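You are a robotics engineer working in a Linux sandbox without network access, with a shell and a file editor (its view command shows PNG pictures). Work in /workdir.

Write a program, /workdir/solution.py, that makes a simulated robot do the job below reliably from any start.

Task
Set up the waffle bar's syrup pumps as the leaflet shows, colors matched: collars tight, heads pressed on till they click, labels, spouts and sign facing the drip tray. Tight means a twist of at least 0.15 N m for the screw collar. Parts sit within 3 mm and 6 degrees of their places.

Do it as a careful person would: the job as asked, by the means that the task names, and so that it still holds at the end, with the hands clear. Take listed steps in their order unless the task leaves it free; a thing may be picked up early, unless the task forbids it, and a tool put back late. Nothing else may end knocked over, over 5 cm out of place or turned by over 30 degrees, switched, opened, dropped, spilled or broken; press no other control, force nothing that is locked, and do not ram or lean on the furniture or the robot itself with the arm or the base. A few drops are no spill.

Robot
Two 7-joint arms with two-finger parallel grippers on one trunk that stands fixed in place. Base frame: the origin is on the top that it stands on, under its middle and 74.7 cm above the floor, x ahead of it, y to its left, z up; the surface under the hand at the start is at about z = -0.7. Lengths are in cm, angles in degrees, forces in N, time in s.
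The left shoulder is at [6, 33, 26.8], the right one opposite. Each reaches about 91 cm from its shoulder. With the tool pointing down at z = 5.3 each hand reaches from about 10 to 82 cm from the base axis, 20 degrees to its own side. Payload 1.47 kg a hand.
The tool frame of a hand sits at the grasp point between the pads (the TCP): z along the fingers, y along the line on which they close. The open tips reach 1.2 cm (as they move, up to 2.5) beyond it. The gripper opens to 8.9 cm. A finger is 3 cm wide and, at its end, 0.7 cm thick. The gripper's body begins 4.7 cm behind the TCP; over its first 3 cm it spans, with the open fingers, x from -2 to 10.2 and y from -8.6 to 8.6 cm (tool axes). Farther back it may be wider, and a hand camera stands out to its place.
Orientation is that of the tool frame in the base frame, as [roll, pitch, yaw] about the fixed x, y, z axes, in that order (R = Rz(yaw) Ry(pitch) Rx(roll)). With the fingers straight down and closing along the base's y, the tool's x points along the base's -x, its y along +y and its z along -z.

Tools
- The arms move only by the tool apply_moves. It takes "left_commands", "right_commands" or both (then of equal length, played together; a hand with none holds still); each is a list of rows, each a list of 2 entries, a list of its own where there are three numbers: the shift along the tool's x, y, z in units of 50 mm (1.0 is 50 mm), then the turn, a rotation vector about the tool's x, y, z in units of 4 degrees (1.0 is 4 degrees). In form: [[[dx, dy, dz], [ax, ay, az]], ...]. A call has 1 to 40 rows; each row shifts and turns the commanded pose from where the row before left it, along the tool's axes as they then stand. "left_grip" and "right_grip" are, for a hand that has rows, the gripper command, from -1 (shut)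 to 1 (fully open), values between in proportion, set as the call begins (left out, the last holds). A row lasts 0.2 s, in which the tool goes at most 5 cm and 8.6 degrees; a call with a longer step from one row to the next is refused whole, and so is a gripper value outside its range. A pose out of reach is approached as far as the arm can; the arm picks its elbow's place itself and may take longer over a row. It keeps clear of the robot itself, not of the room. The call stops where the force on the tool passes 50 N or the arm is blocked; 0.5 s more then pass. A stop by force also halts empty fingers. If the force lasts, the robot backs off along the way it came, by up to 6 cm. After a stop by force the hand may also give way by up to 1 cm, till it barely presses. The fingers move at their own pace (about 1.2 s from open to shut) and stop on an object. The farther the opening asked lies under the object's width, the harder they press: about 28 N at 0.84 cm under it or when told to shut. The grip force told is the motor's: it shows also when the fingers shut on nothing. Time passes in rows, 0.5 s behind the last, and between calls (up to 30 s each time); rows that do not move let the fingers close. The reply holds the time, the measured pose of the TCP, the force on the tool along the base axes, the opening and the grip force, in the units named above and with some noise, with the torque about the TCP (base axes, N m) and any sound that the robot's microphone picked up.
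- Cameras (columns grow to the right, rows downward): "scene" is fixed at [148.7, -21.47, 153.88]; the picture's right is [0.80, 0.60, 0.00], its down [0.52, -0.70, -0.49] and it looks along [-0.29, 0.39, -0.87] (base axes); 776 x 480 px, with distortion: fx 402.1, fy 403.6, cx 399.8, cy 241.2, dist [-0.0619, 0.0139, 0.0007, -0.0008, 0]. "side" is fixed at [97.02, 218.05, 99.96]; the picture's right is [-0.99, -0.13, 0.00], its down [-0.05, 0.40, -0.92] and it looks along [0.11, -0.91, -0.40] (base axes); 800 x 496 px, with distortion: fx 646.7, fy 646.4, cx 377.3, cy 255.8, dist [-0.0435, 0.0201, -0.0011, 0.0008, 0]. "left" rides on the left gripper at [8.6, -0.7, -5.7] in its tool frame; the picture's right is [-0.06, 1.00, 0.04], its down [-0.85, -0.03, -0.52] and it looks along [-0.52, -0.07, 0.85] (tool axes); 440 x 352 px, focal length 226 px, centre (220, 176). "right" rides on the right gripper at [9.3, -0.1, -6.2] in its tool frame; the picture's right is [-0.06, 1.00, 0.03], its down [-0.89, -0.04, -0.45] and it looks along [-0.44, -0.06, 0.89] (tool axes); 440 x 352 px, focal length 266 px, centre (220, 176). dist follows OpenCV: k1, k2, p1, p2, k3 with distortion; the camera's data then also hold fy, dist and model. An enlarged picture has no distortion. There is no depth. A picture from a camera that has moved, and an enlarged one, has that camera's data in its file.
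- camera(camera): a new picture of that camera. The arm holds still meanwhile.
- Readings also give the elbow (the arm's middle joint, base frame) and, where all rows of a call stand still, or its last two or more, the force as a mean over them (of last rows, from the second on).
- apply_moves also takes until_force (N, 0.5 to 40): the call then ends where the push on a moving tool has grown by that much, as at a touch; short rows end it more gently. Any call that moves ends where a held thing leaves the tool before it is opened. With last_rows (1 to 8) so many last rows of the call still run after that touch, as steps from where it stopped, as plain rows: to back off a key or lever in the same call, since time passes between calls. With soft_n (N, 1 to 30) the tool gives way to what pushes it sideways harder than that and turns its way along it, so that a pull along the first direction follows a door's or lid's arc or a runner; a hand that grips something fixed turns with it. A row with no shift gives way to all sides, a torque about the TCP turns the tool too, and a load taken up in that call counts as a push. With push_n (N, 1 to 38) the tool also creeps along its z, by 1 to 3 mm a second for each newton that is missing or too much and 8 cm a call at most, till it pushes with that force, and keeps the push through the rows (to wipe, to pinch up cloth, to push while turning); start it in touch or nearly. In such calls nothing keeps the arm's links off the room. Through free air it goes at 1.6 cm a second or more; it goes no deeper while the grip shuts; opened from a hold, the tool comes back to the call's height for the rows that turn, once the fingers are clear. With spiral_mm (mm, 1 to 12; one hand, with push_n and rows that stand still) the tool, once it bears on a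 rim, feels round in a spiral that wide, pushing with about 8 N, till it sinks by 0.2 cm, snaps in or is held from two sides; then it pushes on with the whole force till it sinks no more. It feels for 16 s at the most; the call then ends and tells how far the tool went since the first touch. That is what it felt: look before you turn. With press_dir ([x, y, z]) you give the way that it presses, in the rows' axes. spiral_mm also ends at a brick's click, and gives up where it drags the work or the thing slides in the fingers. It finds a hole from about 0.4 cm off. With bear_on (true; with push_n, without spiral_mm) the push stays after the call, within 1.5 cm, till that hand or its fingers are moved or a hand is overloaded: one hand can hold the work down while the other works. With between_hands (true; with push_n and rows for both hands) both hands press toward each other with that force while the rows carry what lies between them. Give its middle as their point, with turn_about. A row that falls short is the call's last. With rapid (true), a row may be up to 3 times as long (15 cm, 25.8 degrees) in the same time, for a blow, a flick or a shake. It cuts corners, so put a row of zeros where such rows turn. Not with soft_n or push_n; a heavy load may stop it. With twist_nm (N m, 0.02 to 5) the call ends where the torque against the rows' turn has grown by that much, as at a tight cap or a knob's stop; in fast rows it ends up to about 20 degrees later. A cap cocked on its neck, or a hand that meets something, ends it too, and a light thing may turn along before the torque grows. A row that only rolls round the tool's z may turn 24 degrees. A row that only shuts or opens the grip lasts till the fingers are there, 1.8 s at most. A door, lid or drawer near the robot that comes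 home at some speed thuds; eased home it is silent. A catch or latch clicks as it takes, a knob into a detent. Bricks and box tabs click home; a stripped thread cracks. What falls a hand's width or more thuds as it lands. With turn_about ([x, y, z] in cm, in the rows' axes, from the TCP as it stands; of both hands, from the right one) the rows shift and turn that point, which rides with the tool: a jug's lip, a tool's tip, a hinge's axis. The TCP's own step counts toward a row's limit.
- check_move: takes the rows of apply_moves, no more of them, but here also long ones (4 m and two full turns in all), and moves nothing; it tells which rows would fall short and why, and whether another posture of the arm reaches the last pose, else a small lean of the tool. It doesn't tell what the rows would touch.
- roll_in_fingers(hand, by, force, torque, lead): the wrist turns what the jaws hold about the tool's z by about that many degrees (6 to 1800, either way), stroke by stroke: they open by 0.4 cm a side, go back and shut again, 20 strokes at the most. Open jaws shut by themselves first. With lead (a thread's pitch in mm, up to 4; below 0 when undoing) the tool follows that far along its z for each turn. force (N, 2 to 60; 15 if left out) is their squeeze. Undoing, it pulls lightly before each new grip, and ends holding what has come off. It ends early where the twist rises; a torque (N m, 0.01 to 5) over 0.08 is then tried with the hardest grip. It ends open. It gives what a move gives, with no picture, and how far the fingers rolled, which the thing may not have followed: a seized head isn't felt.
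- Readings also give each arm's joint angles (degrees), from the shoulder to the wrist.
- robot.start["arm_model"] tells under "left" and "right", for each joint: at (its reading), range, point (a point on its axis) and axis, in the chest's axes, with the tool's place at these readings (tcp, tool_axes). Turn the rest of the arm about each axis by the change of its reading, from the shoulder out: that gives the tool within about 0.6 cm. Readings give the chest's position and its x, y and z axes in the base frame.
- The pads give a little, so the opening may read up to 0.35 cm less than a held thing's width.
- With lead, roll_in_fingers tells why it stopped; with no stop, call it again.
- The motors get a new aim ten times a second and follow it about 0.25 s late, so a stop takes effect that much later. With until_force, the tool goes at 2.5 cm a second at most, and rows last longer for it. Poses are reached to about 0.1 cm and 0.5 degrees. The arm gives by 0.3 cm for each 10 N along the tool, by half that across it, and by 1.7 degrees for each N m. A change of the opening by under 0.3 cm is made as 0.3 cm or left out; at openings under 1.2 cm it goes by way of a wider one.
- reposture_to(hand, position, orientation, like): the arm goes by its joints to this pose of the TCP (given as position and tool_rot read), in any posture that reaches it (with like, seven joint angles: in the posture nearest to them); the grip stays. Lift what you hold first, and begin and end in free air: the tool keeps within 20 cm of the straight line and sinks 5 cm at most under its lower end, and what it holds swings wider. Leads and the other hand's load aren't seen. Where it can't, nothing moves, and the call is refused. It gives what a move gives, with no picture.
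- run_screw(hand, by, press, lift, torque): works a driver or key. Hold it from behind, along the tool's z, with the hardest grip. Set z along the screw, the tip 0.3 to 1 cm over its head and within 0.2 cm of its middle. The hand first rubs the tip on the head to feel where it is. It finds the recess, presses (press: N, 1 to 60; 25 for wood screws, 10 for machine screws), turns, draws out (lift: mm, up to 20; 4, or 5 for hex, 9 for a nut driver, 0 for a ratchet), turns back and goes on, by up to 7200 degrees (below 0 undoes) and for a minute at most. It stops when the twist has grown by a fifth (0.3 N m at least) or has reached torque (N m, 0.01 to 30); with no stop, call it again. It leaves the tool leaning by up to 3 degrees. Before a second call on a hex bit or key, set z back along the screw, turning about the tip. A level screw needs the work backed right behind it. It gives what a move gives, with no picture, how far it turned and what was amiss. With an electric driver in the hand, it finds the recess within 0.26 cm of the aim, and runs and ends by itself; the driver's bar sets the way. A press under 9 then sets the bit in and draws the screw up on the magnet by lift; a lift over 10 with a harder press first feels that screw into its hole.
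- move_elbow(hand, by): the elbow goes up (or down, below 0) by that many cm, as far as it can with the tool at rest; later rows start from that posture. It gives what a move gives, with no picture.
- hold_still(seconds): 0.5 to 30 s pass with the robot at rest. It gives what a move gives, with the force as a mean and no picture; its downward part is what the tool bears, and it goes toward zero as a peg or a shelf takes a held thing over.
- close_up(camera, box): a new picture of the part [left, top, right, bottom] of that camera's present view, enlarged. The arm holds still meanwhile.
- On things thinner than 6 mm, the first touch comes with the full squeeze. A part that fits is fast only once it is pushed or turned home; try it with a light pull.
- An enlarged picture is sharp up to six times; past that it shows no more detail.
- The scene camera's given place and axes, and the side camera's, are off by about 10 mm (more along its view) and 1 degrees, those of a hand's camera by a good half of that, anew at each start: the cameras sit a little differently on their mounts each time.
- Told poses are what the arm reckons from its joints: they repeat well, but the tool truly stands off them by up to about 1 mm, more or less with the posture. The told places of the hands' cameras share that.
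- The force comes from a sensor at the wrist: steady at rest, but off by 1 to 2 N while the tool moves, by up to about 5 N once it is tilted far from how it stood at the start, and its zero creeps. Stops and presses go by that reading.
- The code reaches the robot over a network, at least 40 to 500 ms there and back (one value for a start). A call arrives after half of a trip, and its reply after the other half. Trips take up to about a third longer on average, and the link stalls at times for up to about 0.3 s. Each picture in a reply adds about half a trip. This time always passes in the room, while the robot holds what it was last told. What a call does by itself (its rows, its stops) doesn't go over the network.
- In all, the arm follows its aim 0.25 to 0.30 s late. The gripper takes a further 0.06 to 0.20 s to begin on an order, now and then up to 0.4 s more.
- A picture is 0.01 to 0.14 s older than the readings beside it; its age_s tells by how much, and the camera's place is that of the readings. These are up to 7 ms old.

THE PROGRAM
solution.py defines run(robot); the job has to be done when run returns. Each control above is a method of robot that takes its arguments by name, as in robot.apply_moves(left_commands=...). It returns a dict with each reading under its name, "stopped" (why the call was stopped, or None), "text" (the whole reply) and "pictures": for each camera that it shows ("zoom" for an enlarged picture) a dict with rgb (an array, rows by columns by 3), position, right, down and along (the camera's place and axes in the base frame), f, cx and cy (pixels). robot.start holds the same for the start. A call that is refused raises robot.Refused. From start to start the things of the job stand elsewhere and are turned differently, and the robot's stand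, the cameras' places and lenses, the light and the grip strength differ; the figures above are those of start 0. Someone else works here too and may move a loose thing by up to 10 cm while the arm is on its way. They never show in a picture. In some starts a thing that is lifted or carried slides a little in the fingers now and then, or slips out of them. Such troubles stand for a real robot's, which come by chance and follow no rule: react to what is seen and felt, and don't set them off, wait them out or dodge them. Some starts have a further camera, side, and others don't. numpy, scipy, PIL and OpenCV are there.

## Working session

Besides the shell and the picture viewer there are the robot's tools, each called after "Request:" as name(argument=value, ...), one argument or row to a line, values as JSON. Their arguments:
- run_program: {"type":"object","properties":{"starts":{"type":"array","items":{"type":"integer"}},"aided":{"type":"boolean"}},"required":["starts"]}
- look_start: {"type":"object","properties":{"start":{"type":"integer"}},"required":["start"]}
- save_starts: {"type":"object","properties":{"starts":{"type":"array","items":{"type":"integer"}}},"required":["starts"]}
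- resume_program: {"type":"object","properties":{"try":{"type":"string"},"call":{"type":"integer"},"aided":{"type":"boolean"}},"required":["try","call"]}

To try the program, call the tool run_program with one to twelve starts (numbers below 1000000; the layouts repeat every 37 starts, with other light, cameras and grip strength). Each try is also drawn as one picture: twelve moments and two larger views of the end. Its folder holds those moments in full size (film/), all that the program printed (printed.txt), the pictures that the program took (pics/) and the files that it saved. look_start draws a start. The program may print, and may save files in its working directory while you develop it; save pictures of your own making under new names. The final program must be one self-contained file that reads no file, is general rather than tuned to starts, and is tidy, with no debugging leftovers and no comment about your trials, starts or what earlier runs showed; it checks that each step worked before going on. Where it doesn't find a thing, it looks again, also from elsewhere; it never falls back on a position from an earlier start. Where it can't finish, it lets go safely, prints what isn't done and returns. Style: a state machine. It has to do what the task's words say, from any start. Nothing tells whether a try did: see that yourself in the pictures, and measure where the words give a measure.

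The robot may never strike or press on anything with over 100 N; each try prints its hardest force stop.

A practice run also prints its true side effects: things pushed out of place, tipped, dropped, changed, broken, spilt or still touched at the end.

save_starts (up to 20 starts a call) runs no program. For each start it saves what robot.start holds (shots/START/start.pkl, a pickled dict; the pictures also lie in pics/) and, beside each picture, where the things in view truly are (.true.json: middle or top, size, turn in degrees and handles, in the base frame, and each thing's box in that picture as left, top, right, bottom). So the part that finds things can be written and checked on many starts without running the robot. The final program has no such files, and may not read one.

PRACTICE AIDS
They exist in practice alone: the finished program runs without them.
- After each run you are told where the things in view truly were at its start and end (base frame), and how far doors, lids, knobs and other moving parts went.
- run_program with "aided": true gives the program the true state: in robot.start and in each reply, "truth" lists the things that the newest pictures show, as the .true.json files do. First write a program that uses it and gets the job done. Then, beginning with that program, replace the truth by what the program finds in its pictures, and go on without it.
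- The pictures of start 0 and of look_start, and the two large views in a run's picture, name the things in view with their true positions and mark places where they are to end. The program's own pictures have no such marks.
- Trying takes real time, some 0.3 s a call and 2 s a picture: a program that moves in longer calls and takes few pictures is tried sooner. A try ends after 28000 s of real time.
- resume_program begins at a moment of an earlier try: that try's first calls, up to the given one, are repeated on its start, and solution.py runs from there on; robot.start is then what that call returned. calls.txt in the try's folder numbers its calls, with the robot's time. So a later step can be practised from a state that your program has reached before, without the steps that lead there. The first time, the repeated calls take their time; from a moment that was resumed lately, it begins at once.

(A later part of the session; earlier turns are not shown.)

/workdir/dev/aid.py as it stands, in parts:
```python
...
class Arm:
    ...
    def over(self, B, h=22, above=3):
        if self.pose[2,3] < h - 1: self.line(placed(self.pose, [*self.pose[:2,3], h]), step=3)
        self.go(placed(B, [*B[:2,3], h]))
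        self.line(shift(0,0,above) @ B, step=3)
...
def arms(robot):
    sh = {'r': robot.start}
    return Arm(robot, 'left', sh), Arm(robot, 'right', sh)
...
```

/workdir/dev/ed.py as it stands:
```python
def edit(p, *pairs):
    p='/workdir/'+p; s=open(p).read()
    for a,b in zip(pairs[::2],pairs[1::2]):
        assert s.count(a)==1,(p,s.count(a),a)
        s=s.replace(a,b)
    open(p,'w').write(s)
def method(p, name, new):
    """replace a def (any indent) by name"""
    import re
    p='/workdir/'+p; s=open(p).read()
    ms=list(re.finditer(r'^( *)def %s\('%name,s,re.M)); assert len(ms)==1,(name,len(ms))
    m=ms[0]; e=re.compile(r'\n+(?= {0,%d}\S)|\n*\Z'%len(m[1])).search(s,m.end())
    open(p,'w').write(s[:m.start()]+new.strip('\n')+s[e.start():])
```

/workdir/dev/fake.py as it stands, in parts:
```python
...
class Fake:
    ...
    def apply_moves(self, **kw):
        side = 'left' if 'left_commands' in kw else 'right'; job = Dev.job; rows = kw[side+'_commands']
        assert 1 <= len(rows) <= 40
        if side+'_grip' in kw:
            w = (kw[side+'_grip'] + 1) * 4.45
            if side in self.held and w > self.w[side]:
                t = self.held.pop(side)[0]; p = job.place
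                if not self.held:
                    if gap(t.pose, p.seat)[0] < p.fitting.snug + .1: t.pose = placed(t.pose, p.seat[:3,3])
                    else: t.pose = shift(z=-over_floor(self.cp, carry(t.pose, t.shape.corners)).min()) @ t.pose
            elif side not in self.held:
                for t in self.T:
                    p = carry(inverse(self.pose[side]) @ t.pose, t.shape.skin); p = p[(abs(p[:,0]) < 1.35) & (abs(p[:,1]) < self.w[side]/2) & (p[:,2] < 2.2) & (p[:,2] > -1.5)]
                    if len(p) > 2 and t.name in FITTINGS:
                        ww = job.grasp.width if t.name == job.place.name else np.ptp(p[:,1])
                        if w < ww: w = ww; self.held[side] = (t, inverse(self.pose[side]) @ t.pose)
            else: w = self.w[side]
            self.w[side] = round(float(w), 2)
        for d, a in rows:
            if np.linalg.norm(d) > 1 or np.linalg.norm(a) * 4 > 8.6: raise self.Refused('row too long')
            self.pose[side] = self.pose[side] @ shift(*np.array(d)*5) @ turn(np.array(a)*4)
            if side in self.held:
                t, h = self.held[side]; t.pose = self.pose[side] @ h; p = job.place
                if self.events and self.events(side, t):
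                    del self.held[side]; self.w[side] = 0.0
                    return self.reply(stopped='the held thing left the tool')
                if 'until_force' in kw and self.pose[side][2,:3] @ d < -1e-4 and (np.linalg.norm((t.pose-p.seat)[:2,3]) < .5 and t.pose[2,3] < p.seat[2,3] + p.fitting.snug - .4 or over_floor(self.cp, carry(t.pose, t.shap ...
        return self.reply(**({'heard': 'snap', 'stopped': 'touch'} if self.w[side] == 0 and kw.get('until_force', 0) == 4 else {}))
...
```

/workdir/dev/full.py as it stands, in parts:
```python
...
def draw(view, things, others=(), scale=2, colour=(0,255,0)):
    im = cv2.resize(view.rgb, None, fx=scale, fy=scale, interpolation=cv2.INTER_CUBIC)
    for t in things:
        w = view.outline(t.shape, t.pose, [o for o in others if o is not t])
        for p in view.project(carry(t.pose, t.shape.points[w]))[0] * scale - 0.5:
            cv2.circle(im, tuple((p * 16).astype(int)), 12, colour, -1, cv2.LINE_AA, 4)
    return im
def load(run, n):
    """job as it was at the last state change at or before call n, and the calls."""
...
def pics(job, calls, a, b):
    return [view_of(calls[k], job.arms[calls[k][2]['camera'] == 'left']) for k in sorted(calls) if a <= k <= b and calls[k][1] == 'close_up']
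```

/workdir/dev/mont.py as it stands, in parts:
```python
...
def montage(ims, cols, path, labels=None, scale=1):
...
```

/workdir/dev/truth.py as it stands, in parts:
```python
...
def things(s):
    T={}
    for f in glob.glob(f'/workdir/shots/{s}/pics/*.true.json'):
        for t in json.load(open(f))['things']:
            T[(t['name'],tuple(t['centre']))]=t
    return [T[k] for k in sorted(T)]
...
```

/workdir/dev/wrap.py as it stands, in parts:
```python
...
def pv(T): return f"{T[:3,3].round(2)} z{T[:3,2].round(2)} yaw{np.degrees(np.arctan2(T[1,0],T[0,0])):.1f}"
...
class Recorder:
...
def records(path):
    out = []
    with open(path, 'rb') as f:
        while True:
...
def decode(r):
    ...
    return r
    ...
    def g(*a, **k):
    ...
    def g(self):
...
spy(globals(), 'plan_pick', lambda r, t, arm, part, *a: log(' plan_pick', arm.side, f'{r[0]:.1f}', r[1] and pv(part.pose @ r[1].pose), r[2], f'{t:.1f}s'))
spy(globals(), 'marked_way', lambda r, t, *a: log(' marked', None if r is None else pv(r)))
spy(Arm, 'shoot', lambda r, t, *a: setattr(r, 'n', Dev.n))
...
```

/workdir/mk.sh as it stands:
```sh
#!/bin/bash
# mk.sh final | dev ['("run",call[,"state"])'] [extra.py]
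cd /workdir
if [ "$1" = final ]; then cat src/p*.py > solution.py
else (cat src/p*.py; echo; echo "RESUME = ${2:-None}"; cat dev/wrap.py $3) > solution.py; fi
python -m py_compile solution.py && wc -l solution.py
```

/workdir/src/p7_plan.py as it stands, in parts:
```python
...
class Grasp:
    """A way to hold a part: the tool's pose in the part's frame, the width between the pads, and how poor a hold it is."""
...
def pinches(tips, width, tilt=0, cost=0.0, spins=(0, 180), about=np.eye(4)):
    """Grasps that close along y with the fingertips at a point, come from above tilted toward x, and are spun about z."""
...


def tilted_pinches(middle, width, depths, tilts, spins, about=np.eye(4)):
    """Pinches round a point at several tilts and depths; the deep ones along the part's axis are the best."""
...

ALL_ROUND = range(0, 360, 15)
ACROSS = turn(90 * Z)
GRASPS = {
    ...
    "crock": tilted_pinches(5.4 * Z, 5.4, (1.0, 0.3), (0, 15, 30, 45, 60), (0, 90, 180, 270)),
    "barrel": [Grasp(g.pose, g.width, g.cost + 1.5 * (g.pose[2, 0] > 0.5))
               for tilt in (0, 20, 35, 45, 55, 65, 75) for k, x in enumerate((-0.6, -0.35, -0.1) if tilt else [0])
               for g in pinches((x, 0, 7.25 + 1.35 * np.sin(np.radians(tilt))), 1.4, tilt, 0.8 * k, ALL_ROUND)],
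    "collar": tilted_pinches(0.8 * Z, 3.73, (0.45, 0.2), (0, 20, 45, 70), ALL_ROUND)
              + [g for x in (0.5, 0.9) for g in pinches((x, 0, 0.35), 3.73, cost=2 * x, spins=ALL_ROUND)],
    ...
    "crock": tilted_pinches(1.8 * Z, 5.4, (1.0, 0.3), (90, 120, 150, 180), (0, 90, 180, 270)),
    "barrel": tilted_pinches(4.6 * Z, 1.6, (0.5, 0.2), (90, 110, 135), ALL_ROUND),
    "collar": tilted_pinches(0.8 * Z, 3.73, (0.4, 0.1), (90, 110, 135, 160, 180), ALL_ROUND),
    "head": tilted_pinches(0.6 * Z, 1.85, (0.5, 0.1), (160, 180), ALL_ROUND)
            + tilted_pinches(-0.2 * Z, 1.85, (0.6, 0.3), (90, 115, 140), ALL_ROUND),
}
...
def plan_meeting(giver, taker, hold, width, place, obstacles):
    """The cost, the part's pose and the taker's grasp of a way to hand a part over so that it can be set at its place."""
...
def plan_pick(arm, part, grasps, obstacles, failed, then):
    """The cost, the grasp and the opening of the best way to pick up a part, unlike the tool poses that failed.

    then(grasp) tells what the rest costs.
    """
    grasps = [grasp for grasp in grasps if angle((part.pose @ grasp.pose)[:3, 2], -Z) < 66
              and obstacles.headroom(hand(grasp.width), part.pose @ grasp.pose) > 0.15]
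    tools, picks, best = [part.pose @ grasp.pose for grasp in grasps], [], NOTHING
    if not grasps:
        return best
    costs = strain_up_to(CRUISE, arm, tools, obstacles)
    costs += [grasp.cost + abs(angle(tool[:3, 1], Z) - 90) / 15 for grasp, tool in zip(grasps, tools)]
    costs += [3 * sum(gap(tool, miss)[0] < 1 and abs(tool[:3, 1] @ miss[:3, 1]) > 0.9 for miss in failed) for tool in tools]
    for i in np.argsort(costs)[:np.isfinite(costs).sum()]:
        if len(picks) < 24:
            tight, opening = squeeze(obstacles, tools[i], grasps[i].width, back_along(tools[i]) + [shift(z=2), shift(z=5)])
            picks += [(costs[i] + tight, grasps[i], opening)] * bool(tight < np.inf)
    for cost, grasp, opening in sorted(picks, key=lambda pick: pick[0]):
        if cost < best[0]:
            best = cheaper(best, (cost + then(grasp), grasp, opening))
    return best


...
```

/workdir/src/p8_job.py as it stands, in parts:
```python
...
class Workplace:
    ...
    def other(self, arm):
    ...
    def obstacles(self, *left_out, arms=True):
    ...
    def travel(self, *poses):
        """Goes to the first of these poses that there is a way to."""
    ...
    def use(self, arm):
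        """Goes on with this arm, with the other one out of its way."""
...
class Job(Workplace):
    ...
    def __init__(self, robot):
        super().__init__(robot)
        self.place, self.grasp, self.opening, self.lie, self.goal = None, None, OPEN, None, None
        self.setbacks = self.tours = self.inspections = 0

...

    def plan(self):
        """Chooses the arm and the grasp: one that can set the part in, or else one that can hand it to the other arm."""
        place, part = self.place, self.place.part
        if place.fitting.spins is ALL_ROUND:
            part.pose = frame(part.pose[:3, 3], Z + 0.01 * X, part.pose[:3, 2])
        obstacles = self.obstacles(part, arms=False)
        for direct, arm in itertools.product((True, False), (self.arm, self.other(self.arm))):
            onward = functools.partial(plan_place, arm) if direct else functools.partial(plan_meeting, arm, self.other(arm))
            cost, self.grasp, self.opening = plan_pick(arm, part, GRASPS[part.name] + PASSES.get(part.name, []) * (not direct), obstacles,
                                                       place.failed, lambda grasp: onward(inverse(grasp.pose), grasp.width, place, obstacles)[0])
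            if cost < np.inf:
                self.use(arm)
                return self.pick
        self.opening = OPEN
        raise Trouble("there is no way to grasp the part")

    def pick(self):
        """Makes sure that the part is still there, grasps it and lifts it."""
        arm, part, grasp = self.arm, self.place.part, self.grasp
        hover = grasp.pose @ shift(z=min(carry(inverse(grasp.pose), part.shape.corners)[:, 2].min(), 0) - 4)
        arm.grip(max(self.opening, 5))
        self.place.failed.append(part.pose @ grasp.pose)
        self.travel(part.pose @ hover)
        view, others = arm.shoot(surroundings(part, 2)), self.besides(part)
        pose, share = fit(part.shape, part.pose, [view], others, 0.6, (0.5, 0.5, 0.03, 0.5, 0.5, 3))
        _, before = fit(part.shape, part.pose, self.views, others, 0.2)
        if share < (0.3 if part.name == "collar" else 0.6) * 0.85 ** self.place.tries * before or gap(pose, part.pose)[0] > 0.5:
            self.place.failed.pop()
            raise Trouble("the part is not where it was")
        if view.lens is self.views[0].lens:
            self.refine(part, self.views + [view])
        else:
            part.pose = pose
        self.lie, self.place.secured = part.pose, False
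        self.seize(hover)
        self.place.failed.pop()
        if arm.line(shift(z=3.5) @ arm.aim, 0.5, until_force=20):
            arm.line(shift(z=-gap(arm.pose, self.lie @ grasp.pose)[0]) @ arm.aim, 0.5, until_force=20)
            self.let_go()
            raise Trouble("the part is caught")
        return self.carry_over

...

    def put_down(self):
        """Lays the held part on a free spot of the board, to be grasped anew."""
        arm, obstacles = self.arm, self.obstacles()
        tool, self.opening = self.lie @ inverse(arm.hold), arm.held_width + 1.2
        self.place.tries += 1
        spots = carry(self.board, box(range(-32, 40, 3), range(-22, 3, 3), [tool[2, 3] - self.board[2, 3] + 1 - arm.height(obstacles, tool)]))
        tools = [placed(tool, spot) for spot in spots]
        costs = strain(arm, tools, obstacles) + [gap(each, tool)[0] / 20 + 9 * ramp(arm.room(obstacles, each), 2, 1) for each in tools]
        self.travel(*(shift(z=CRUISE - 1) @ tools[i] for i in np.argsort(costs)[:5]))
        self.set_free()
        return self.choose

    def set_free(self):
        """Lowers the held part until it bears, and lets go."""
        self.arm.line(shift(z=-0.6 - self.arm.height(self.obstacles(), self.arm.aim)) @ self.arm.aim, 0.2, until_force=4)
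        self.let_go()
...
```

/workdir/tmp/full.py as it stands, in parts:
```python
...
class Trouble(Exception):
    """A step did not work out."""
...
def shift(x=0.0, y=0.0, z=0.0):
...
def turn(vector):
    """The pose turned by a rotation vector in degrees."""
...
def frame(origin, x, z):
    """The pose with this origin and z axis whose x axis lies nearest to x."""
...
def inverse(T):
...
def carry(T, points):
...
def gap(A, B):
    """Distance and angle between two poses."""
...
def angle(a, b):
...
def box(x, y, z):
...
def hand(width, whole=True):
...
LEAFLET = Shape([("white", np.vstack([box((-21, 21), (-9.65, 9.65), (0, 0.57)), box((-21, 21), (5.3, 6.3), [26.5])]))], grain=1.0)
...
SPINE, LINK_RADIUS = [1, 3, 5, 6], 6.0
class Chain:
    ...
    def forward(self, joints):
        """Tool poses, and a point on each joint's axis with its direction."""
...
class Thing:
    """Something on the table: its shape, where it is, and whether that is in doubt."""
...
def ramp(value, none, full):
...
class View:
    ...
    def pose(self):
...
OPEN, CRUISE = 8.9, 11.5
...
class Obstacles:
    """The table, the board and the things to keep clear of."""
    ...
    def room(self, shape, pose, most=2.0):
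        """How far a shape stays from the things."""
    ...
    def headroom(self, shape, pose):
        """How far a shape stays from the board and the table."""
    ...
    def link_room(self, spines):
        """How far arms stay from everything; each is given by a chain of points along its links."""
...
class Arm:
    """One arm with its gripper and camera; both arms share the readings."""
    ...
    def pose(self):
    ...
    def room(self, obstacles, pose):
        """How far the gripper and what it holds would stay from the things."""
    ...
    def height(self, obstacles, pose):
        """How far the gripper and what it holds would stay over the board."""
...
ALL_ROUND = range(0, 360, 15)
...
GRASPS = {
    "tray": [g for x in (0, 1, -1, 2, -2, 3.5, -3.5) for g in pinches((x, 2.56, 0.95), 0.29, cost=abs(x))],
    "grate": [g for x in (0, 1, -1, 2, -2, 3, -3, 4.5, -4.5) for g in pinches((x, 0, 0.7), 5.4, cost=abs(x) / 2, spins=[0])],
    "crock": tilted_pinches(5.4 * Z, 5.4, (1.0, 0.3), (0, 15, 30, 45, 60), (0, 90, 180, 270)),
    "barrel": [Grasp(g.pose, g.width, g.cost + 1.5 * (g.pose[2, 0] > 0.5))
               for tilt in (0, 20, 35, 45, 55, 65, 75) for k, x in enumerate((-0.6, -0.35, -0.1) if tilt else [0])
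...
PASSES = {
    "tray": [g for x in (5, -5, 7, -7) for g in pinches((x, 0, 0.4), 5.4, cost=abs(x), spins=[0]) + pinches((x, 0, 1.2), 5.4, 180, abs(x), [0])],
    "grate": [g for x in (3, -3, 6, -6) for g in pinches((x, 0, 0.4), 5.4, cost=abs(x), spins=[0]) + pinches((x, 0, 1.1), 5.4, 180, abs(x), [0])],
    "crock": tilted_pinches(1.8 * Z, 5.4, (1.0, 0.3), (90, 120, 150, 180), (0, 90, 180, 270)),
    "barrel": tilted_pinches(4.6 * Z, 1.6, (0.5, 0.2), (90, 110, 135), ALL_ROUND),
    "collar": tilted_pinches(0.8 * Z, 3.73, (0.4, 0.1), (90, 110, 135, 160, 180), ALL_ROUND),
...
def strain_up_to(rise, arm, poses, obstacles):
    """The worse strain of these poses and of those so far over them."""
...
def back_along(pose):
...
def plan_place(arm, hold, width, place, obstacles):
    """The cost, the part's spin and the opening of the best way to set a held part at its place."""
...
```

```bash
cd /workdir && sed -i "s/log(' marked', None if r is None else pv(r))/log(' marked', pv(r[0]), r[1])/" dev/wrap.py && awk '$1>=471 && $1<=545' runs/025_start118/trace.txt | grep -v "pic\|repos\|caddy" | sed -E 's/ +/ /g; s/apply //' | cut -c1-150; cat > dev/t_moved.py <<'E'
"""when did fixed things (leaflet, caddy) move? python -m dev.t_moved glob"""
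from dev.full import *
for r in sorted(glob.glob('runs/'+sys.argv[1])):
    last={}
    for n,name,kw,rep in records(r+'/calls.pkl'):
        for t in (rep.get('truth') or []) if isinstance(rep,dict) else []:
            k=t['name'].split()[-1]
            if k in('leaflet','caddy'):
                c=np.array([*t['centre'],t['yaw']])
                if k in last and (np.abs(c-last[k][1])>[.25,.25,.25,1.5]).any(): print(r[5:],k,last[k][0],n,(c-last[k][1]).round(1))
                last[k]=(n,c)
E
OMP_NUM_THREADS=1 python -m dev.t_moved '023*'
```

```text
 471 !l 23 {'until_force': 4} [40.08, -3.73, 17.11] [-179.9, 0.0, -1.6] F [0.1, 1.0, 0.2] w 2.75 {'stopped': 'TOUCH'}
 471 above 1.08
 472 .l 1 [40.11, -3.74, 17.11] [180.0, -0.1, -1.6] F [-0.3, 1.9, 3.3] w 2.75 
 473 .l 1 [40.08, -3.74, 17.07] [179.9, -0.2, -1.5] F [0.2, 1.5, 5.0] w 2.75 
 474 .l 1 [40.12, -3.74, 17.02] [179.9, -0.2, -1.6] F [-1.1, 1.7, 7.0] w 2.75 
 475 .l 1 [40.14, -3.77, 16.97] [179.9, -0.3, -1.5] F [-1.3, 2.9, 9.8] w 2.75 
 476 .l 1 [40.14, -3.76, 16.93] [179.8, -0.3, -1.6] F [-1.5, 2.7, 11.3] w 2.75 
 477 .l 1 [40.11, -3.75, 16.58] [179.8, -0.3, -1.6] F [-0.9, 1.7, 9.7] w 2.75 
 478 .l 1 [40.1, -3.74, 16.58] [179.6, -0.5, -1.5] F [0.4, 1.3, 12.3] w 2.75 
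 479 .l 1 [40.12, -3.76, 16.56] [179.6, -0.5, -1.5] F [-1.2, 2.8, 16.0] w 2.75 
 480 .l 1 [40.11, -3.75, 16.54] [179.6, -0.6, -1.5] F [-1.1, 3.0, 17.3] w 2.75 
 481 .l 1 [40.11, -3.73, 16.54] [179.6, -0.6, -1.5] F [0.5, 0.5, 0.1] w 2.75 
 482 .l 1 {'left_grip': 0.11} [40.11, -3.74, 16.53] [179.6, -0.6, -1.5] F [0.4, 0.7, -0.2] w 4.92 
 483 .l 6 [40.04, -3.66, 21.56] [179.6, -0.6, -1.5] F [0.5, 0.6, -0.3] w 4.92 
 483 == press [orange pump's head] left 1309s
 484 .l 1 {'left_grip': -1.0} [40.06, -3.66, 21.55] [179.6, -0.6, -1.5] F [0.7, 0.9, -0.4] w 0.0 
 486 !l 21 {'until_force': 4} [40.09, -3.77, 18.17] [-179.9, 0.1, 0.1] F [0.3, 0.8, 0.4] w 0.0 {'stopped': 'TOUCH'}
 487 .l 1 [40.1, -3.78, 18.16] [180.0, 0.1, 0.1] F [-0.5, 1.7, 3.6] w 0.0 
 488 .l 1 [40.1, -3.77, 18.16] [179.9, 0.0, 0.1] F [-0.8, 1.2, 6.3] w 0.0 
 489 .l 1 [40.09, -3.78, 18.16] [179.9, -0.1, 0.1] F [-0.4, 2.0, 9.0] w 0.0 
 490 .l 1 [40.09, -3.81, 18.15] [179.8, -0.1, 0.1] F [-1.2, 3.0, 12.3] w 0.0 
 491 .l 1 [40.09, -3.82, 18.15] [179.7, -0.2, 0.1] F [-1.8, 2.7, 14.9] w 0.0 
 492 .l 1 [40.09, -3.81, 18.14] [179.6, -0.3, 0.0] F [-2.1, 2.4, 17.8] w 0.0 
 493 .l 1 [40.1, -3.82, 18.11] [179.5, -0.4, 0.1] F [-1.8, 3.2, 20.1] w 0.0 
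 494 .l 1 [40.09, -3.81, 18.09] [179.4, -0.5, 0.1] F [-2.0, 2.7, 21.4] w 0.0 
 495 .l 1 [40.08, -3.8, 18.04] [179.3, -0.6, 0.0] F [-2.2, 2.3, 23.9] w 0.0 
 496 .l 1 [40.07, -3.81, 18.02] [179.2, -0.8, 0.1] F [-1.8, 3.0, 26.8] w 0.0 
 497 .l 1 [40.07, -3.77, 17.98] [179.1, -0.9, 0.1] F [-1.5, 2.4, 28.2] w 0.0 
 498 !l 1 [40.05, -3.75, 17.6] [179.0, -1.0, 0.1] F [0.7, 1.8, 25.1] w 0.0 {'heard': 'snap'}
 499 .l 1 [40.03, -3.73, 17.63] [179.0, -1.0, 0.1] F [0.6, 0.9, 0.8] w 0.0 
 500 .l 5 [40.04, -3.65, 22.15] [179.8, -0.4, 0.1] F [0.5, 0.9, -0.5] w 0.0 
 500 == check [orange pump's head] left 1358s
 501 .l 1 [40.04, -3.66, 22.15] [179.8, -0.4, 0.1] F [0.4, 0.7, -0.2] w 0.0 
 502 .l 1 {'left_grip': 1.0} [40.03, -3.66, 22.13] [179.8, -0.4, 0.1] F [0.4, 0.8, -0.5] w 8.88 
 508 search head orange [0.95] [40.2 -3.86 12.75] z[-0.02 0.06 1. ] yaw88.4 ERR[-0.02 0.06 0.04] tilt 3.5/1 yaw 89.0 0.1s
 508 refine head [40.2 -3.79 12.76] z[-0. 0. 1.] yaw89.3 ERR[0. 0.08 0.01] tilt 0.0/1 yaw 89.0
 508 misfit [0.17 0. 0.78]
 508 == aim_spout [orange pump's head] left 1367s
 508 misfit [ 0.17 0. 14.22]
 510 .l 1 {'left_grip': 0.12} [40.19, -3.83, 21.11] [180.0, 0.0, -0.7] F [0.3, 0.8, -0.3] w 5.0 
 511 .l 1 [40.19, -3.83, 21.11] [180.0, 0.0, -0.7] F [0.5, 0.8, -0.2] w 5.0 
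 512 .l 17 {'until_force': 5} [40.24, -3.8, 16.2] [180.0, 0.0, -0.7] F [0.7, 0.7, -0.4] w 5.0 
 513 .l 1 {'left_grip': -1.0} [40.23, -3.8, 16.2] [180.0, 0.0, -0.7] F [0.6, 1.0, -0.1] w 2.8 
 514 fit __init__ 1 share 0.43 [ 0.01 -0.02 -0.03] 0.4
 515 !l 3 {'twist_nm': 0.3} [40.22, -3.73, 16.23] [-179.9, 0.1, 13.6] F [-0.1, 0.7, -2.8] w 2.8 
 516 .l 1 {'left_grip': 0.12} [40.27, -3.82, 16.28] [180.0, 0.0, 13.7] F [0.2, 1.1, -0.4] w 5.05 
 517 .l 6 [40.19, -3.79, 21.3] [180.0, 0.0, 13.6] F [0.4, 0.8, -0.1] w 5.05 
 517 == choose [orange pump's head] left 1387s
 517 == locate [orange pump's head] left 1387s
 518 .l 1 [40.2, -3.79, 21.28] [180.0, 0.0, 13.7] F [0.2, 0.6, -0.5] w 5.05 
 519 .l 1 {'left_grip': 1.0} [40.2, -3.79, 21.28] [180.0, 0.0, 13.6] F [0.4, 0.8, -0.2] w 8.88 
 525 search head orange [0.91, 0.29, 0.21, 0.17] [40.15 -3.83 12.77] z[-0.04 0.07 1. ] yaw102.8 ERR[-0.05 0. 0.06] tilt 4.7/1 yaw 103.0 0.8s
 525 refine head [40.15 -3.84 12.77] z[-0.04 0.07 1. ] yaw102.8 ERR[-0.05 -0. 0.07] tilt 4.8/1 yaw 103.0
 525 misfit [ 0.07 0.16 15.05]
 525 == aim_spout [orange pump's head] left 1398s
 525 misfit [ 0.07 0.16 15.05]
 527 .l 1 {'left_grip': 0.12} [40.11, -3.79, 21.07] [179.8, -0.2, 12.8] F [0.6, 0.8, -0.3] w 5.0 
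 528 .l 1 [40.11, -3.79, 21.07] [179.8, -0.2, 12.8] F [0.5, 1.1, -0.3] w 5.0 
 529 .l 17 {'until_force': 5} [40.18, -3.86, 16.18] [179.8, -0.2, 12.8] F [0.4, 0.6, -0.3] w 5.0 
 530 .l 1 {'left_grip': -1.0} [40.18, -3.84, 16.19] [179.8, -0.1, 12.8] F [0.5, 1.2, -0.1] w 2.8 
 531 fit __init__ 1 share 0.49 [ 0.01 0. -0.01] 0.2
 532 !l 3 {'twist_nm': 0.3} [40.15, -3.82, 16.33] [180.0, -0.1, -1.3] F [0.4, 0.7, -0.4] w 2.8 
 533 .l 1 {'left_grip': 0.12} [40.18, -3.87, 16.26] [180.0, -0.1, -1.3] F [0.5, 0.8, -0.4] w 5.05 
 534 .l 6 [40.19, -3.83, 21.3] [180.0, -0.1, -1.3] F [0.8, 0.8, -0.3] w 5.05 
 534 == press [orange pump's head] left 1421s
 535 .l 1 {'left_grip': -1.0} [40.2, -3.84, 21.27] [180.0, -0.1, -1.3] F [0.7, 1.1, -0.4] w 0.0 
 537 !l 21 {'until_force': 4} [40.17, -3.83, 17.68] [-180.0, -0.1, -0.1] F [0.0, 1.1, 0.6] w 0.0 {'stopped': 'TOUCH'}
 538 .l 1 [40.2, -3.85, 17.67] [179.9, -0.2, -0.1] F [-0.6, 1.8, 3.3] w 0.0 
 539 .l 1 [40.18, -3.87, 17.66] [179.9, -0.3, -0.1] F [-0.4, 2.6, 6.2] w 0.0 
 540 .l 1 [40.2, -3.88, 17.66] [179.8, -0.2, 0.0] F [-1.8, 2.8, 9.5] w 0.0 
 541 .l 1 [40.18, -3.88, 17.65] [179.7, -0.3, -0.1] F [-1.6, 2.6, 11.8] w 0.0 
 542 .l 1 [40.2, -3.92, 17.64] [179.6, -0.4, -0.1] F [-2.6, 3.6, 15.3] w 0.0 
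 543 .l 1 [40.18, -3.91, 17.63] [179.5, -0.5, -0.1] F [-1.2, 3.5, 17.5] w 0.0 
 544 .l 1 [40.18, -3.89, 17.63] [179.3, -0.6, -0.1] F [-1.5, 2.5, 19.9] w 0.0 
 545 .l 1 [40.19, -3.9, 17.63] [179.3, -0.6, -0.1] F [-2.7, 4.0, 22.9] w 0.0 
023_start112 leaflet 0 189 [ 1.3  0.5  0.  -4. ]
023_start113 leaflet 0 1 [ 1.2  0.7  0.  -4. ]
023_start118 leaflet 17 106 [ 0.7 -0.3  0.   2. ]
```

```bash
cd /workdir && grep -B6 -A3 "50 N" runs/025_start118/trace.txt | sed -E 's/ +/ /g; s/apply //' | cut -c1-190; head -4 runs/023_start113/trace.txt | cut -c1-150; cat > dev/t_x.py <<'E'
from dev.full import *
for r in sorted(glob.glob('runs/023*')):
    C=records(r+'/calls.pkl'); s=decode(C[0][3]); arms={k:Arm(None,k,s) for k in('left','right')}; last=C[0][3]
    L=[t for c in C if isinstance(c[3],dict) for t in c[3].get('truth') or [] if 'leaflet' in t['name']][0]
    P=shift(*L['centre'])@turn(L['yaw']*Z)@shift(0,0,-13.25); O=Obstacles(np.eye(4),[Thing('l',LEAFLET,P)])
    print(r,L['centre'],L['yaw'],s['left_position'],s['right_position'])
    for n,name,kw,rep in C[1:200]:
        if name=='reposture_to' and isinstance(rep,dict):
            a=arms[kw['hand']]; q0=np.array(last[kw['hand']+'_joint angles']); q1=np.array(rep[kw['hand']+'_joint angles'])
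            T,pts,_=a.chain.forward(np.linspace(q0,q1,30)); room=[O.room(hand(8.9),t,9) for t in T]; lr=O.link_room(pts[:,SPINE])
            if min(room)<2 or lr.min()<2: print('  ',n,kw['hand'],round(min(room),1),np.argmin(room),round(lr.min(),1),T[0,:3,3].round(),T[-1,:3,3].round())
        if isinstance(rep,dict): last=rep
E
OMP_NUM_THREADS=1 python -m dev.t_x
```

```text
 654 .l 1 [40.56, 13.09, 18.12] [179.9, -0.1, 0.1] F [-2.5, 2.8, 14.1] w 0.0 
 655 .l 1 [40.52, 13.08, 18.11] [179.8, -0.3, 0.1] F [-2.8, 2.6, 17.1] w 0.0 
 656 .l 1 [40.52, 13.12, 18.07] [179.7, -0.5, 0.1] F [-1.2, 2.2, 18.9] w 0.0 
 657 .l 1 [40.53, 13.12, 18.05] [179.7, -0.6, 0.1] F [-1.9, 2.1, 21.1] w 0.0 
 658 .l 1 [40.55, 13.11, 18.0] [179.7, -0.6, 0.1] F [-3.1, 3.0, 24.4] w 0.0 
 659 .l 1 [40.53, 13.12, 17.99] [179.6, -0.8, 0.1] F [-2.3, 2.3, 25.7] w 0.0 
 660 !l 1 [40.5, 13.18, 17.61] [179.6, -0.8, 0.1] F [0.4, 1.2, 0.7] w 0.0 {'stopped': 'the force on the tool passed its limit at 50 N (the readings are from after the stop)', 'heard': 'snap'
 661 .l 1 [40.5, 13.18, 17.61] [179.5, -0.8, 0.1] F [0.3, 1.4, 0.5] w 0.0 
 662 .l 5 [40.48, 13.2, 22.21] [-179.8, 0.1, 0.1] F [0.9, 1.2, -0.5] w 0.0 
 662 == check [red pump's head] left 1744s
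   0 == survey [None] right 0s
   1    .l repos 0  [35.95, 58.05, 29.97] [180.0, 0.1, 90.1] F [0.2, 0.1, 0.0] w 8.89 
   2    .r repos 0  [44.05, -44.94, 32.9] [177.5, -23.0, -175.3] F [-0.2, 0.2, 0.5] w 8.89 
   3    .pic right
runs/023_start111 [20.1, 0.0, 12.5] 100.0 [40.63, 22.11, 32.43] [38.14, -8.88, 29.05]
runs/023_start112 [18.1, 2.6, 12.3] 88.0 [35.85, 15.91, 31.49] [35.72, -16.08, 35.0]
runs/023_start113 [19.6, 4.7, 12.9] 91.0 [38.24, 26.04, 32.34] [39.01, -3.1, 29.29]
runs/023_start115 [20.2, 4.2, 12.6] 86.0 [41.64, 20.27, 29.91] [37.06, -12.77, 30.26]
runs/023_start116 [20.6, -0.5, 12.4] 82.0 [44.72, 29.16, 25.9] [44.57, -12.6, 26.64]
runs/023_start117 [25.1, 3.6, 12.6] 86.0 [45.24, 28.33, 25.46] [37.18, -12.28, 34.95]
   142 right 1.5 7 22.0 [ 26. -25.  22.] [ 29. -25.  14.]
runs/023_start118 [19.5, -2.3, 12.8] 91.0 [41.56, 31.05, 25.77] [38.77, -5.7, 28.66]
runs/023_start120 [20.9, 1.1, 12.6] 84.0 [39.89, 23.5, 29.36] [37.77, -10.41, 30.56]
```

```bash
cd /workdir
export OMP_NUM_THREADS=1; (timeout 560 python -m dev.fake 2 | tail -8) & (timeout 560 python -m dev.fake 10 | tail -8); wait; python dev/sum.py '000_fake2'; python dev/sum.py '000_fake10'
```

```text
blue pump's barrel: there is no way to grasp the part
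blue pump's barrel: there is no way to grasp the part
blue pump's barrel: there is no way to grasp the part
blue pump's barrel: there is no way to grasp the part
blue pump's barrel: there is no way to grasp the part
blue pump's barrel: there is no way to grasp the part
Not done: blue pump's barrel, orange pump's collar, blue pump's collar, red pump's collar, orange pump's head, blue pump's head, red pump's head, sign.
mem 247 calls 327 pics 121 real 143s cpu 140s
orange pump's head: there is no way to grasp the part
orange pump's head: the part is not where it was
blue pump's head: there is no way to grasp the part
blue pump's head: there is no way to grasp the part
blue pump's head: there is no way to grasp the part
red pump's head: the part is not where it was
Not done: orange pump's head, blue pump's head, red pump's head, sign.
mem 264 calls 1004 pics 368 real 470s cpu 461s
# 000_fake2 ... at orange head/finish 469s
    475 orange head/check:  the part does not sit right
    487 orange head/trace:  the part is not where it was
    499 orange head/trace:  the part is not where it was
    549 blue head/check:  the part does not sit right
    561 blue head/trace:  the part is not where it was
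    575 blue head/trace:  the part is not where it was
    625 red head/check:  the part does not sit right
    637 red head/trace:  the part is not where it was
    644 red head/plan:  there is no way to grasp the part
    657 orange head/trace:  the part is not where it was
    669 orange head/trace:  the part is not where it was
    669 orange head: seek
    703 orange head: seek
    749 blue head/trace:  the part is not where it was
    757 blue head/plan:  there is no way to grasp the part
    766 blue head/plan:  there is no way to grasp the part
    788 red head/trace:  the part is not where it was
    800 red head/trace:  the part is not where it was
    812 red head/trace:  the part is not where it was
    819 orange head/plan:  there is no way to grasp the part
    831 orange head/trace:  the part is not where it was
    831 orange head: seek
    886 blue head/plan:  there is no way to grasp the part
    893 blue head/plan:  there is no way to grasp the part
    908 blue head/plan:  there is no way to grasp the part
# 000_fake10 ... at blue barrel/finish 143s
    243 blue barrel/plan:  there is no way to grasp the part
    249 blue barrel/plan:  there is no way to grasp the part
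    255 blue barrel/plan:  there is no way to grasp the part
    296 blue barrel/plan:  there is no way to grasp the part
    302 blue barrel/plan:  there is no way to grasp the part
    308 blue barrel/plan:  there is no way to grasp the part
    314 blue barrel/plan:  there is no way to grasp the part
    320 blue barrel/plan:  there is no way to grasp the part
    326 blue barrel/plan:  there is no way to grasp the part
```

```bash
cd /workdir && awk '$1>=446 && $1<=475' runs/000_fake2/trace.txt | grep -v "pic\|repos\|caddy" | sed -E 's/ +/ /g; s/apply //' | cut -c1-130 | awk 'NR<5 || NR>12'; grep -B4 "no way to grasp" runs/000_fake10/trace.txt | head -5 | cut -c1-160; python - <<'E'
from dev.truth import things
for t in things(10):
    if 'barrel' in t['name'] or 'collar' in t['name'] or 'caddy' in t['name']: print(t['name'],t['centre'],t['yaw'],t['tilt'])
E
```

```text
 446 hold 0.82 0.69 vs grasp [ 0. 0. -0.] [0. 0. 0.] ERR[0. 0. 0.08] tilt 0.0/0 yaw 92
 447 .l 3 {'until_force': 5} [40.19, -1.08, 18.26] [180.0, -0.0, -177.99] F [0.0, 0.0, 0.0] w 2.78 
 447 == insert [orange pump's head] left 133s
 448 !l 23 {'until_force': 4} [40.19, -1.08, 16.88] [180.0, -0.0, -177.99] F [0.0, 0.0, 0.0] w 2.78 {'stopped': 'force'}
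 456 .l 1 [40.19, -1.08, 15.28] [180.0, -0.0, -177.99] F [0.0, 0.0, 0.0] w 2.78 
 457 .l 1 [40.19, -1.08, 15.08] [180.0, -0.0, -177.99] F [0.0, 0.0, 0.0] w 2.78 
 458 .l 1 [40.19, -1.08, 14.88] [180.0, -0.0, -177.99] F [0.0, 0.0, 0.0] w 2.78 
 459 .l 1 [40.19, -1.08, 14.68] [180.0, -0.0, -177.99] F [0.0, 0.0, 0.0] w 2.78 
 460 .l 1 [40.19, -1.08, 14.68] [180.0, -0.0, -177.99] F [0.0, 0.0, 0.0] w 2.78 
 461 .l 1 {'left_grip': 0.12} [40.19, -1.08, 14.68] [180.0, -0.0, -177.99] F [0.0, 0.0, 0.0] w 4.98 
 462 .l 6 [40.19, -1.08, 19.68] [180.0, -0.0, -177.99] F [0.0, 0.0, 0.0] w 4.98 
 462 == press [orange pump's head] left 133s
 463 .l 1 {'left_grip': -1.0} [40.19, -1.08, 19.68] [180.0, -0.0, -177.99] F [0.0, 0.0, 0.0] w 0.0 
 465 !l 21 {'until_force': 4} [40.19, -1.08, 17.18] [180.0, 0.0, 180.0] F [0.0, 0.0, 0.0] w 0.0 {'stopped': 'touch', 'heard': 'sna
 466 .l 1 [40.19, -1.08, 17.18] [180.0, 0.0, 180.0] F [0.0, 0.0, 0.0] w 0.0 
 467 .l 6 [40.19, -1.08, 22.18] [180.0, 0.0, 180.0] F [0.0, 0.0, 0.0] w 0.0 
 467 == check [orange pump's head] left 134s
 468 .l 1 [40.19, -1.08, 22.18] [180.0, 0.0, 180.0] F [0.0, 0.0, 0.0] w 0.0 
 469 .l 1 {'left_grip': 1.0} [40.19, -1.08, 22.18] [180.0, 0.0, 180.0] F [0.0, 0.0, 0.0] w 8.9 
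 475 search head orange [0.0] [40.34 -0.98 13.02] z[ 0.09 -0.15 0.98] yaw95.6 ERR[ 0.25 0.06 12.45] tilt 10.0/0 yaw 92 0.1s
 475 refine head [40.34 -0.93 13.04] z[ 0.09 -0.17 0.98] yaw95.0 ERR[ 0.25 0.08 12.46] tilt 11.0/0 yaw 92
 475 TROUBLE the part does not sit right
 475 == recover [orange pump's head] left 135s
 475 == choose [orange pump's head] left 135s
 475 == locate [orange pump's head] left 135s
 243  plan_pick left inf None None 2.1s
 243  plan_pick right inf None None 0.1s
 243  plan_pick left inf None None 2.8s
 243  plan_pick right inf None None 0.2s
 243 TROUBLE there is no way to grasp the part
pump barrel [40.2, 38.3, 5.7] -110.0 4
pump barrel [41.8, 30.6, 1.6] 176.0 81
pump barrel [65.0, 35.3, 1.6] -96.0 80
screw collar [38.4, 44.5, 1.4] -174.0 0
screw collar [49.5, 47.5, 1.4] -168.0 0
screw collar [51.5, 27.0, 1.4] 66.0 0
syrup caddy [45.7, 6.9, 2.5] 95.0 0
```

```bash
cd /workdir && export OMP_NUM_THREADS=1 && python - <<'E'
from dev.ed import *
edit('dev/fake.py',"if gap(t.pose, p.seat)[0] < p.fitting.snug + .1:","if gap(t.pose, p.seat)[0] < p.fitting.snug + .1 + 1.5 * (t.name == 'head'):")
E
cat > dev/t_plan.py <<'E'
"""python -m dev.t_plan RUN n: why no grasp?"""
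from dev.full import *
job,calls,st=load(sys.argv[1],int(sys.argv[2])); B=inverse(job.board); part=job.place.part; place=job.place
print(st['name'],part.name,carry(B,part.pose[:3,3]).round(2),(B@part.pose)[:3,2].round(2))
for t in job.things:
    if t is not part and np.linalg.norm(t.middle-part.middle)<13: print('  near',t.name,carry(B,t.pose[:3,3]).round(2),(B@t.pose)[:3,2].round(2))
if place.fitting.spins is ALL_ROUND: part.pose = frame(part.pose[:3, 3], Z + 0.01 * X, part.pose[:3, 2])
O=job.obstacles(part,arms=False); arm=job.arm
for nm,G in (('grasps',GRASPS[part.name]),('passes',PASSES.get(part.name,[]))):
    a=[g for g in G if angle((part.pose@g.pose)[:3,2],-Z)<66]; b=[g for g in a if O.headroom(hand(g.width),part.pose@g.pose)>.15]
    if not b: print(nm,len(G),len(a),0); continue
    T=[part.pose@g.pose for g in b]; c=strain_up_to(CRUISE,arm,T,O)
    R=np.array([[O.room(hand(g.width),t),O.room(hand(g.width+.7),t),min(O.room(hand(g.width+.7),s@t) for s in back_along(t)+[shift(z=2),shift(z=5)])] for g,t in zip(b,T)])
    print(nm,len(G),len(a),len(b),np.isfinite(c).sum(),(R>0).sum(0))
    for i in np.argsort(-R.min(1))[:4]: print('   ',R[i].round(2),c[i].round(1),pv(B@T[i]),round(plan_place(arm,inverse(b[i].pose),b[i].width,place,O)[0],1))
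V=pics(job,calls,st['n']-7,st['n'])
montage([draw(v,job.things,job.things) for v in V],len(V),'tmp/m.png',None,.5)
E
python -m dev.t_plan 000_fake10 243
```

```text
plan barrel [22.72 -1.24  0.21] [ 0.98 -0.15  0.16]
  near head [33.09 -8.92 -0.08] [ 0.   -0.02  1.  ]
  near collar [ 23.26 -11.37   0.01] [ 0.01 -0.    1.  ]
grasps 912 294 95 81 [6 0 0]
    [-0.02 -0.14 -0.14] 1.6 [31.18 -4.18  3.16] z[-0.04  0.7  -0.71] yaw1.7 3.8
    [-0.02 -0.14 -0.14] 1.6 [31.18 -4.18  3.16] z[-0.04  0.7  -0.71] yaw-178.3 3.3
    [ 0.05 -0.14 -0.16] 0.5 [31.53 -3.7   3.44] z[-0.22  0.5  -0.84] yaw-176.3 2.5
    [ 0.03 -0.15 -0.16] 0.5 [31.2  -3.72  3.51] z[-0.05  0.51 -0.86] yaw-1.4 3.8
passes 288 88 4 4 [0 0 0]
    [-0.54 -0.51 -0.52] 0.0 [26.91 -1.92  2.79] z[ 0.16 -0.01 -0.99] yaw-9.0 inf
    [-0.54 -0.51 -0.52] 0.0 [26.91 -1.92  2.79] z[ 0.16 -0.01 -0.99] yaw171.0 inf
    [-0.53 -0.56 -0.56] 0.0 [26.87 -1.92  3.09] z[ 0.16 -0.01 -0.99] yaw-9.0 inf
    [-0.53 -0.56 -0.56] 0.0 [26.87 -1.92  3.09] z[ 0.16 -0.01 -0.99] yaw171.0 inf
```

View /workdir/tmp/m.png

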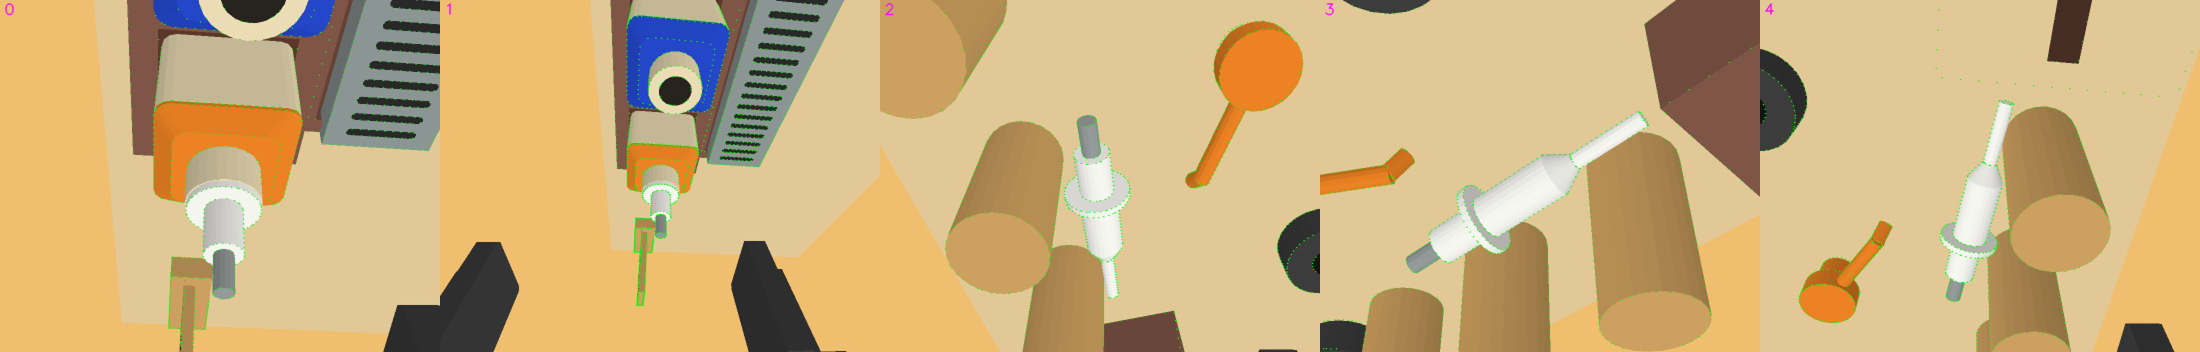

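```bash
cd /workdir && export OMP_NUM_THREADS=1 && python - <<'E'
from dev.ed import *
P='src/p7_plan.py'
edit(P,'''    "barrel": [Grasp(g.pose, g.width, g.cost + 1.5 * (g.pose[2, 0] > 0.5))
               for tilt in (0, 20, 35, 45, 55, 65, 75) for k, x in enumerate((-0.6, -0.35, -0.1) if tilt else [0])
               for g in pinches((x, 0, 7.25 + 1.35 * np.sin(np.radians(tilt))), 1.4, tilt, 0.8 * k, ALL_ROUND)],
''','''    "barrel": shaft_pinches(7.25, 1.4, (0, 20, 35, 45, 55, 65, 75), (0.6, 0.35, 0.1), 0.0)
              + shaft_pinches(8.95, 0.73, (0, 50, 70), (0.7, 0.35), 3.0),
''','''ALL_ROUND = range(0, 360, 15)
''','''def shaft_pinches(start, width, tilts, depths, cost):
    """Pinches on a shaft from some height up; those in which the camera would see it end on are poor."""
    return [Grasp(grasp.pose, width, cost + 0.8 * k + 1.5 * (grasp.pose[2, 0] > 0.5))
            for tilt in tilts for k, depth in enumerate(depths if tilt else [0])
            for grasp in pinches((-depth, 0, start + 1.35 * np.sin(np.radians(tilt))), width, tilt, spins=ALL_ROUND)]


ALL_ROUND = range(0, 360, 15)
''','''    "barrel": tilted_pinches(4.6 * Z, 1.6, (0.5, 0.2), (90, 110, 135), ALL_ROUND),
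''','''    "barrel": tilted_pinches(4.6 * Z, 1.6, (0.5, 0.2), (90, 110, 135), ALL_ROUND)
              + [g for z, width in ((3.8, 1.6), (3.0, 1.6), (9.2, 1.4), (10.7, 0.73), (0.9, 0.6))
                 for g in tilted_pinches(z * Z, width, (0.45, 0.12), [82], ALL_ROUND)],
''')
P='src/p8_job.py'
method(P,'plan','''
    def plan(self):
        """Chooses the arm and the grasp: to set the part in, else to lay it aside if it is hemmed in, else to hand it over."""
        place, part = self.place, self.place.part
        if place.fitting.spins is ALL_ROUND:
            part.pose = frame(part.pose[:3, 3], Z + 0.01 * X, part.pose[:3, 2])
        obstacles, bare = self.obstacles(part, arms=False), self.obstacles(*self.things, arms=False)

        def setting(arm, grasp):
            return plan_place(arm, inverse(grasp.pose), grasp.width, place, obstacles)[0]

        def passing(arm, grasp):
            return plan_meeting(arm, self.other(arm), inverse(grasp.pose), grasp.width, place, obstacles)[0]

        def shifting(arm, grasp):
            return np.linalg.norm(grasp.pose[:3, 3] - part.shape.middle) / 3

        def purposes():
            yield setting
            hemmed_in = plan_pick(self.arm, part, GRASPS[part.name], bare, [], setting)[0] < np.inf
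            yield from (shifting, passing) if hemmed_in else (passing, shifting)

        for purpose in purposes():
            grasps = GRASPS[part.name] + PASSES.get(part.name, []) * (purpose is not setting)
            for arm in (self.arm, self.other(self.arm)):
                cost, self.grasp, self.opening = plan_pick(arm, part, grasps, obstacles, place.failed, purpose)
                if cost < np.inf:
                    self.use(arm)
                    self.aside = purpose is shifting
                    return self.pick
        self.opening = OPEN
        raise Trouble("there is no way to grasp the part")
''')
edit(P,'''            raise Trouble("the part is caught")
        return self.carry_over''','''            raise Trouble("the part is caught")
        return self.put_down if self.aside else self.carry_over''',
'self.place, self.grasp, self.opening, self.lie, self.goal = None, None, OPEN, None, None','self.place, self.grasp, self.opening, self.aside, self.lie, self.goal = None, None, OPEN, False, None, None')
edit('src/p7_plan.py','then(grasp) tells','then(arm, grasp) tells','cost + then(grasp)','cost + then(arm, grasp)')
E
(timeout 560 python -m dev.fake 19 | tail -3) & (timeout 560 python -m dev.fake 10 | tail -3); wait; python dev/sum.py '000_fake19' 8; python dev/sum.py '000_fake10'; grep -A1 "== plan \[.*barrel" runs/000_fake1[09]/trace.txt | grep plan_pick | cut -c1-150 | head
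```

```text
The syrup pumps are set up.
mem 249 calls 611 pics 185 real 151s cpu 149s
orange pump's collar: the part is not where it was
The syrup pumps are set up.
mem 249 calls 665 pics 199 real 161s cpu 159s
# 000_fake19 ... at sign/finish 161s
    320 orange collar/trace:  the part is not where it was
    336 orange collar: put_down
    361 orange collar: hand_over
# 000_fake10 ... at sign/finish 151s
runs/000_fake10/trace.txt- 211  plan_pick left 0.1 [39.9  38.41 10.24] z[ 0.07 -0.02 -1.  ] yaw-17.7 3.6 0.5s
runs/000_fake10/trace.txt- 243  plan_pick left 9.5 [42.21 36.2   4.04] z[-0.02 -0.19 -0.98] yaw-93.8 1.43 3.1s
runs/000_fake10/trace.txt- 278  plan_pick left 5.7 [60.92 35.32  3.86] z[ 0.29  0.2  -0.94] yaw-12.5 2.8 4.4s
runs/000_fake19/trace.txt- 211  plan_pick left 6.1 [46.88 47.37  3.15] z[ 0.17 -0.56 -0.81] yaw-72.5 2.0999999999999996 2.5s
runs/000_fake19/trace.txt- 246  plan_pick left 11.5 [30.68 34.64  3.7 ] z[ 0.08  0.3  -0.95] yaw17.8 2.93 1.8s
runs/000_fake19/trace.txt- 280  plan_pick left 2.9 [30.03 45.49  3.1 ] z[-0.26 -0.57 -0.78] yaw66.6 3.6 1.3s
```

```bash
cd /workdir && export OMP_NUM_THREADS=1 && python - <<'E'
from dev.ed import *
method('src/p8_job.py','put_down','''
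    def put_down(self):
        """Lays the held part on a free spot of the board, to be grasped anew."""
        arm, obstacles, shape = self.arm, self.obstacles(), self.arm.held.shape
        tool, self.opening = self.lie @ inverse(arm.hold), arm.held_width + 1.2
        middle = carry(self.lie, shape.middle)
        self.place.tries += 1
        spots = carry(self.board, box(range(-32, 40, 3), range(-22, 3, 3), [middle[2] - self.board[2, 3] + 1 - arm.height(obstacles, tool)]))
        tools = [shift(*spot - middle) @ tool for spot in spots]
        costs = (strain_up_to(CRUISE, arm, tools, obstacles) + np.linalg.norm(spots - middle, axis=1) / 20
                 + 4 * ramp(obstacles.tree.query(spots)[0], 11, 4) + [9 * ramp(arm.room(obstacles, each), 2, 1) for each in tools])
        self.travel(*(shift(z=CRUISE - 1) @ tools[i] for i in np.argsort(costs)[:5]))
        self.set_free()
        return self.choose
''')
E
./mk.sh dev
```

```text
1810 solution.py
```

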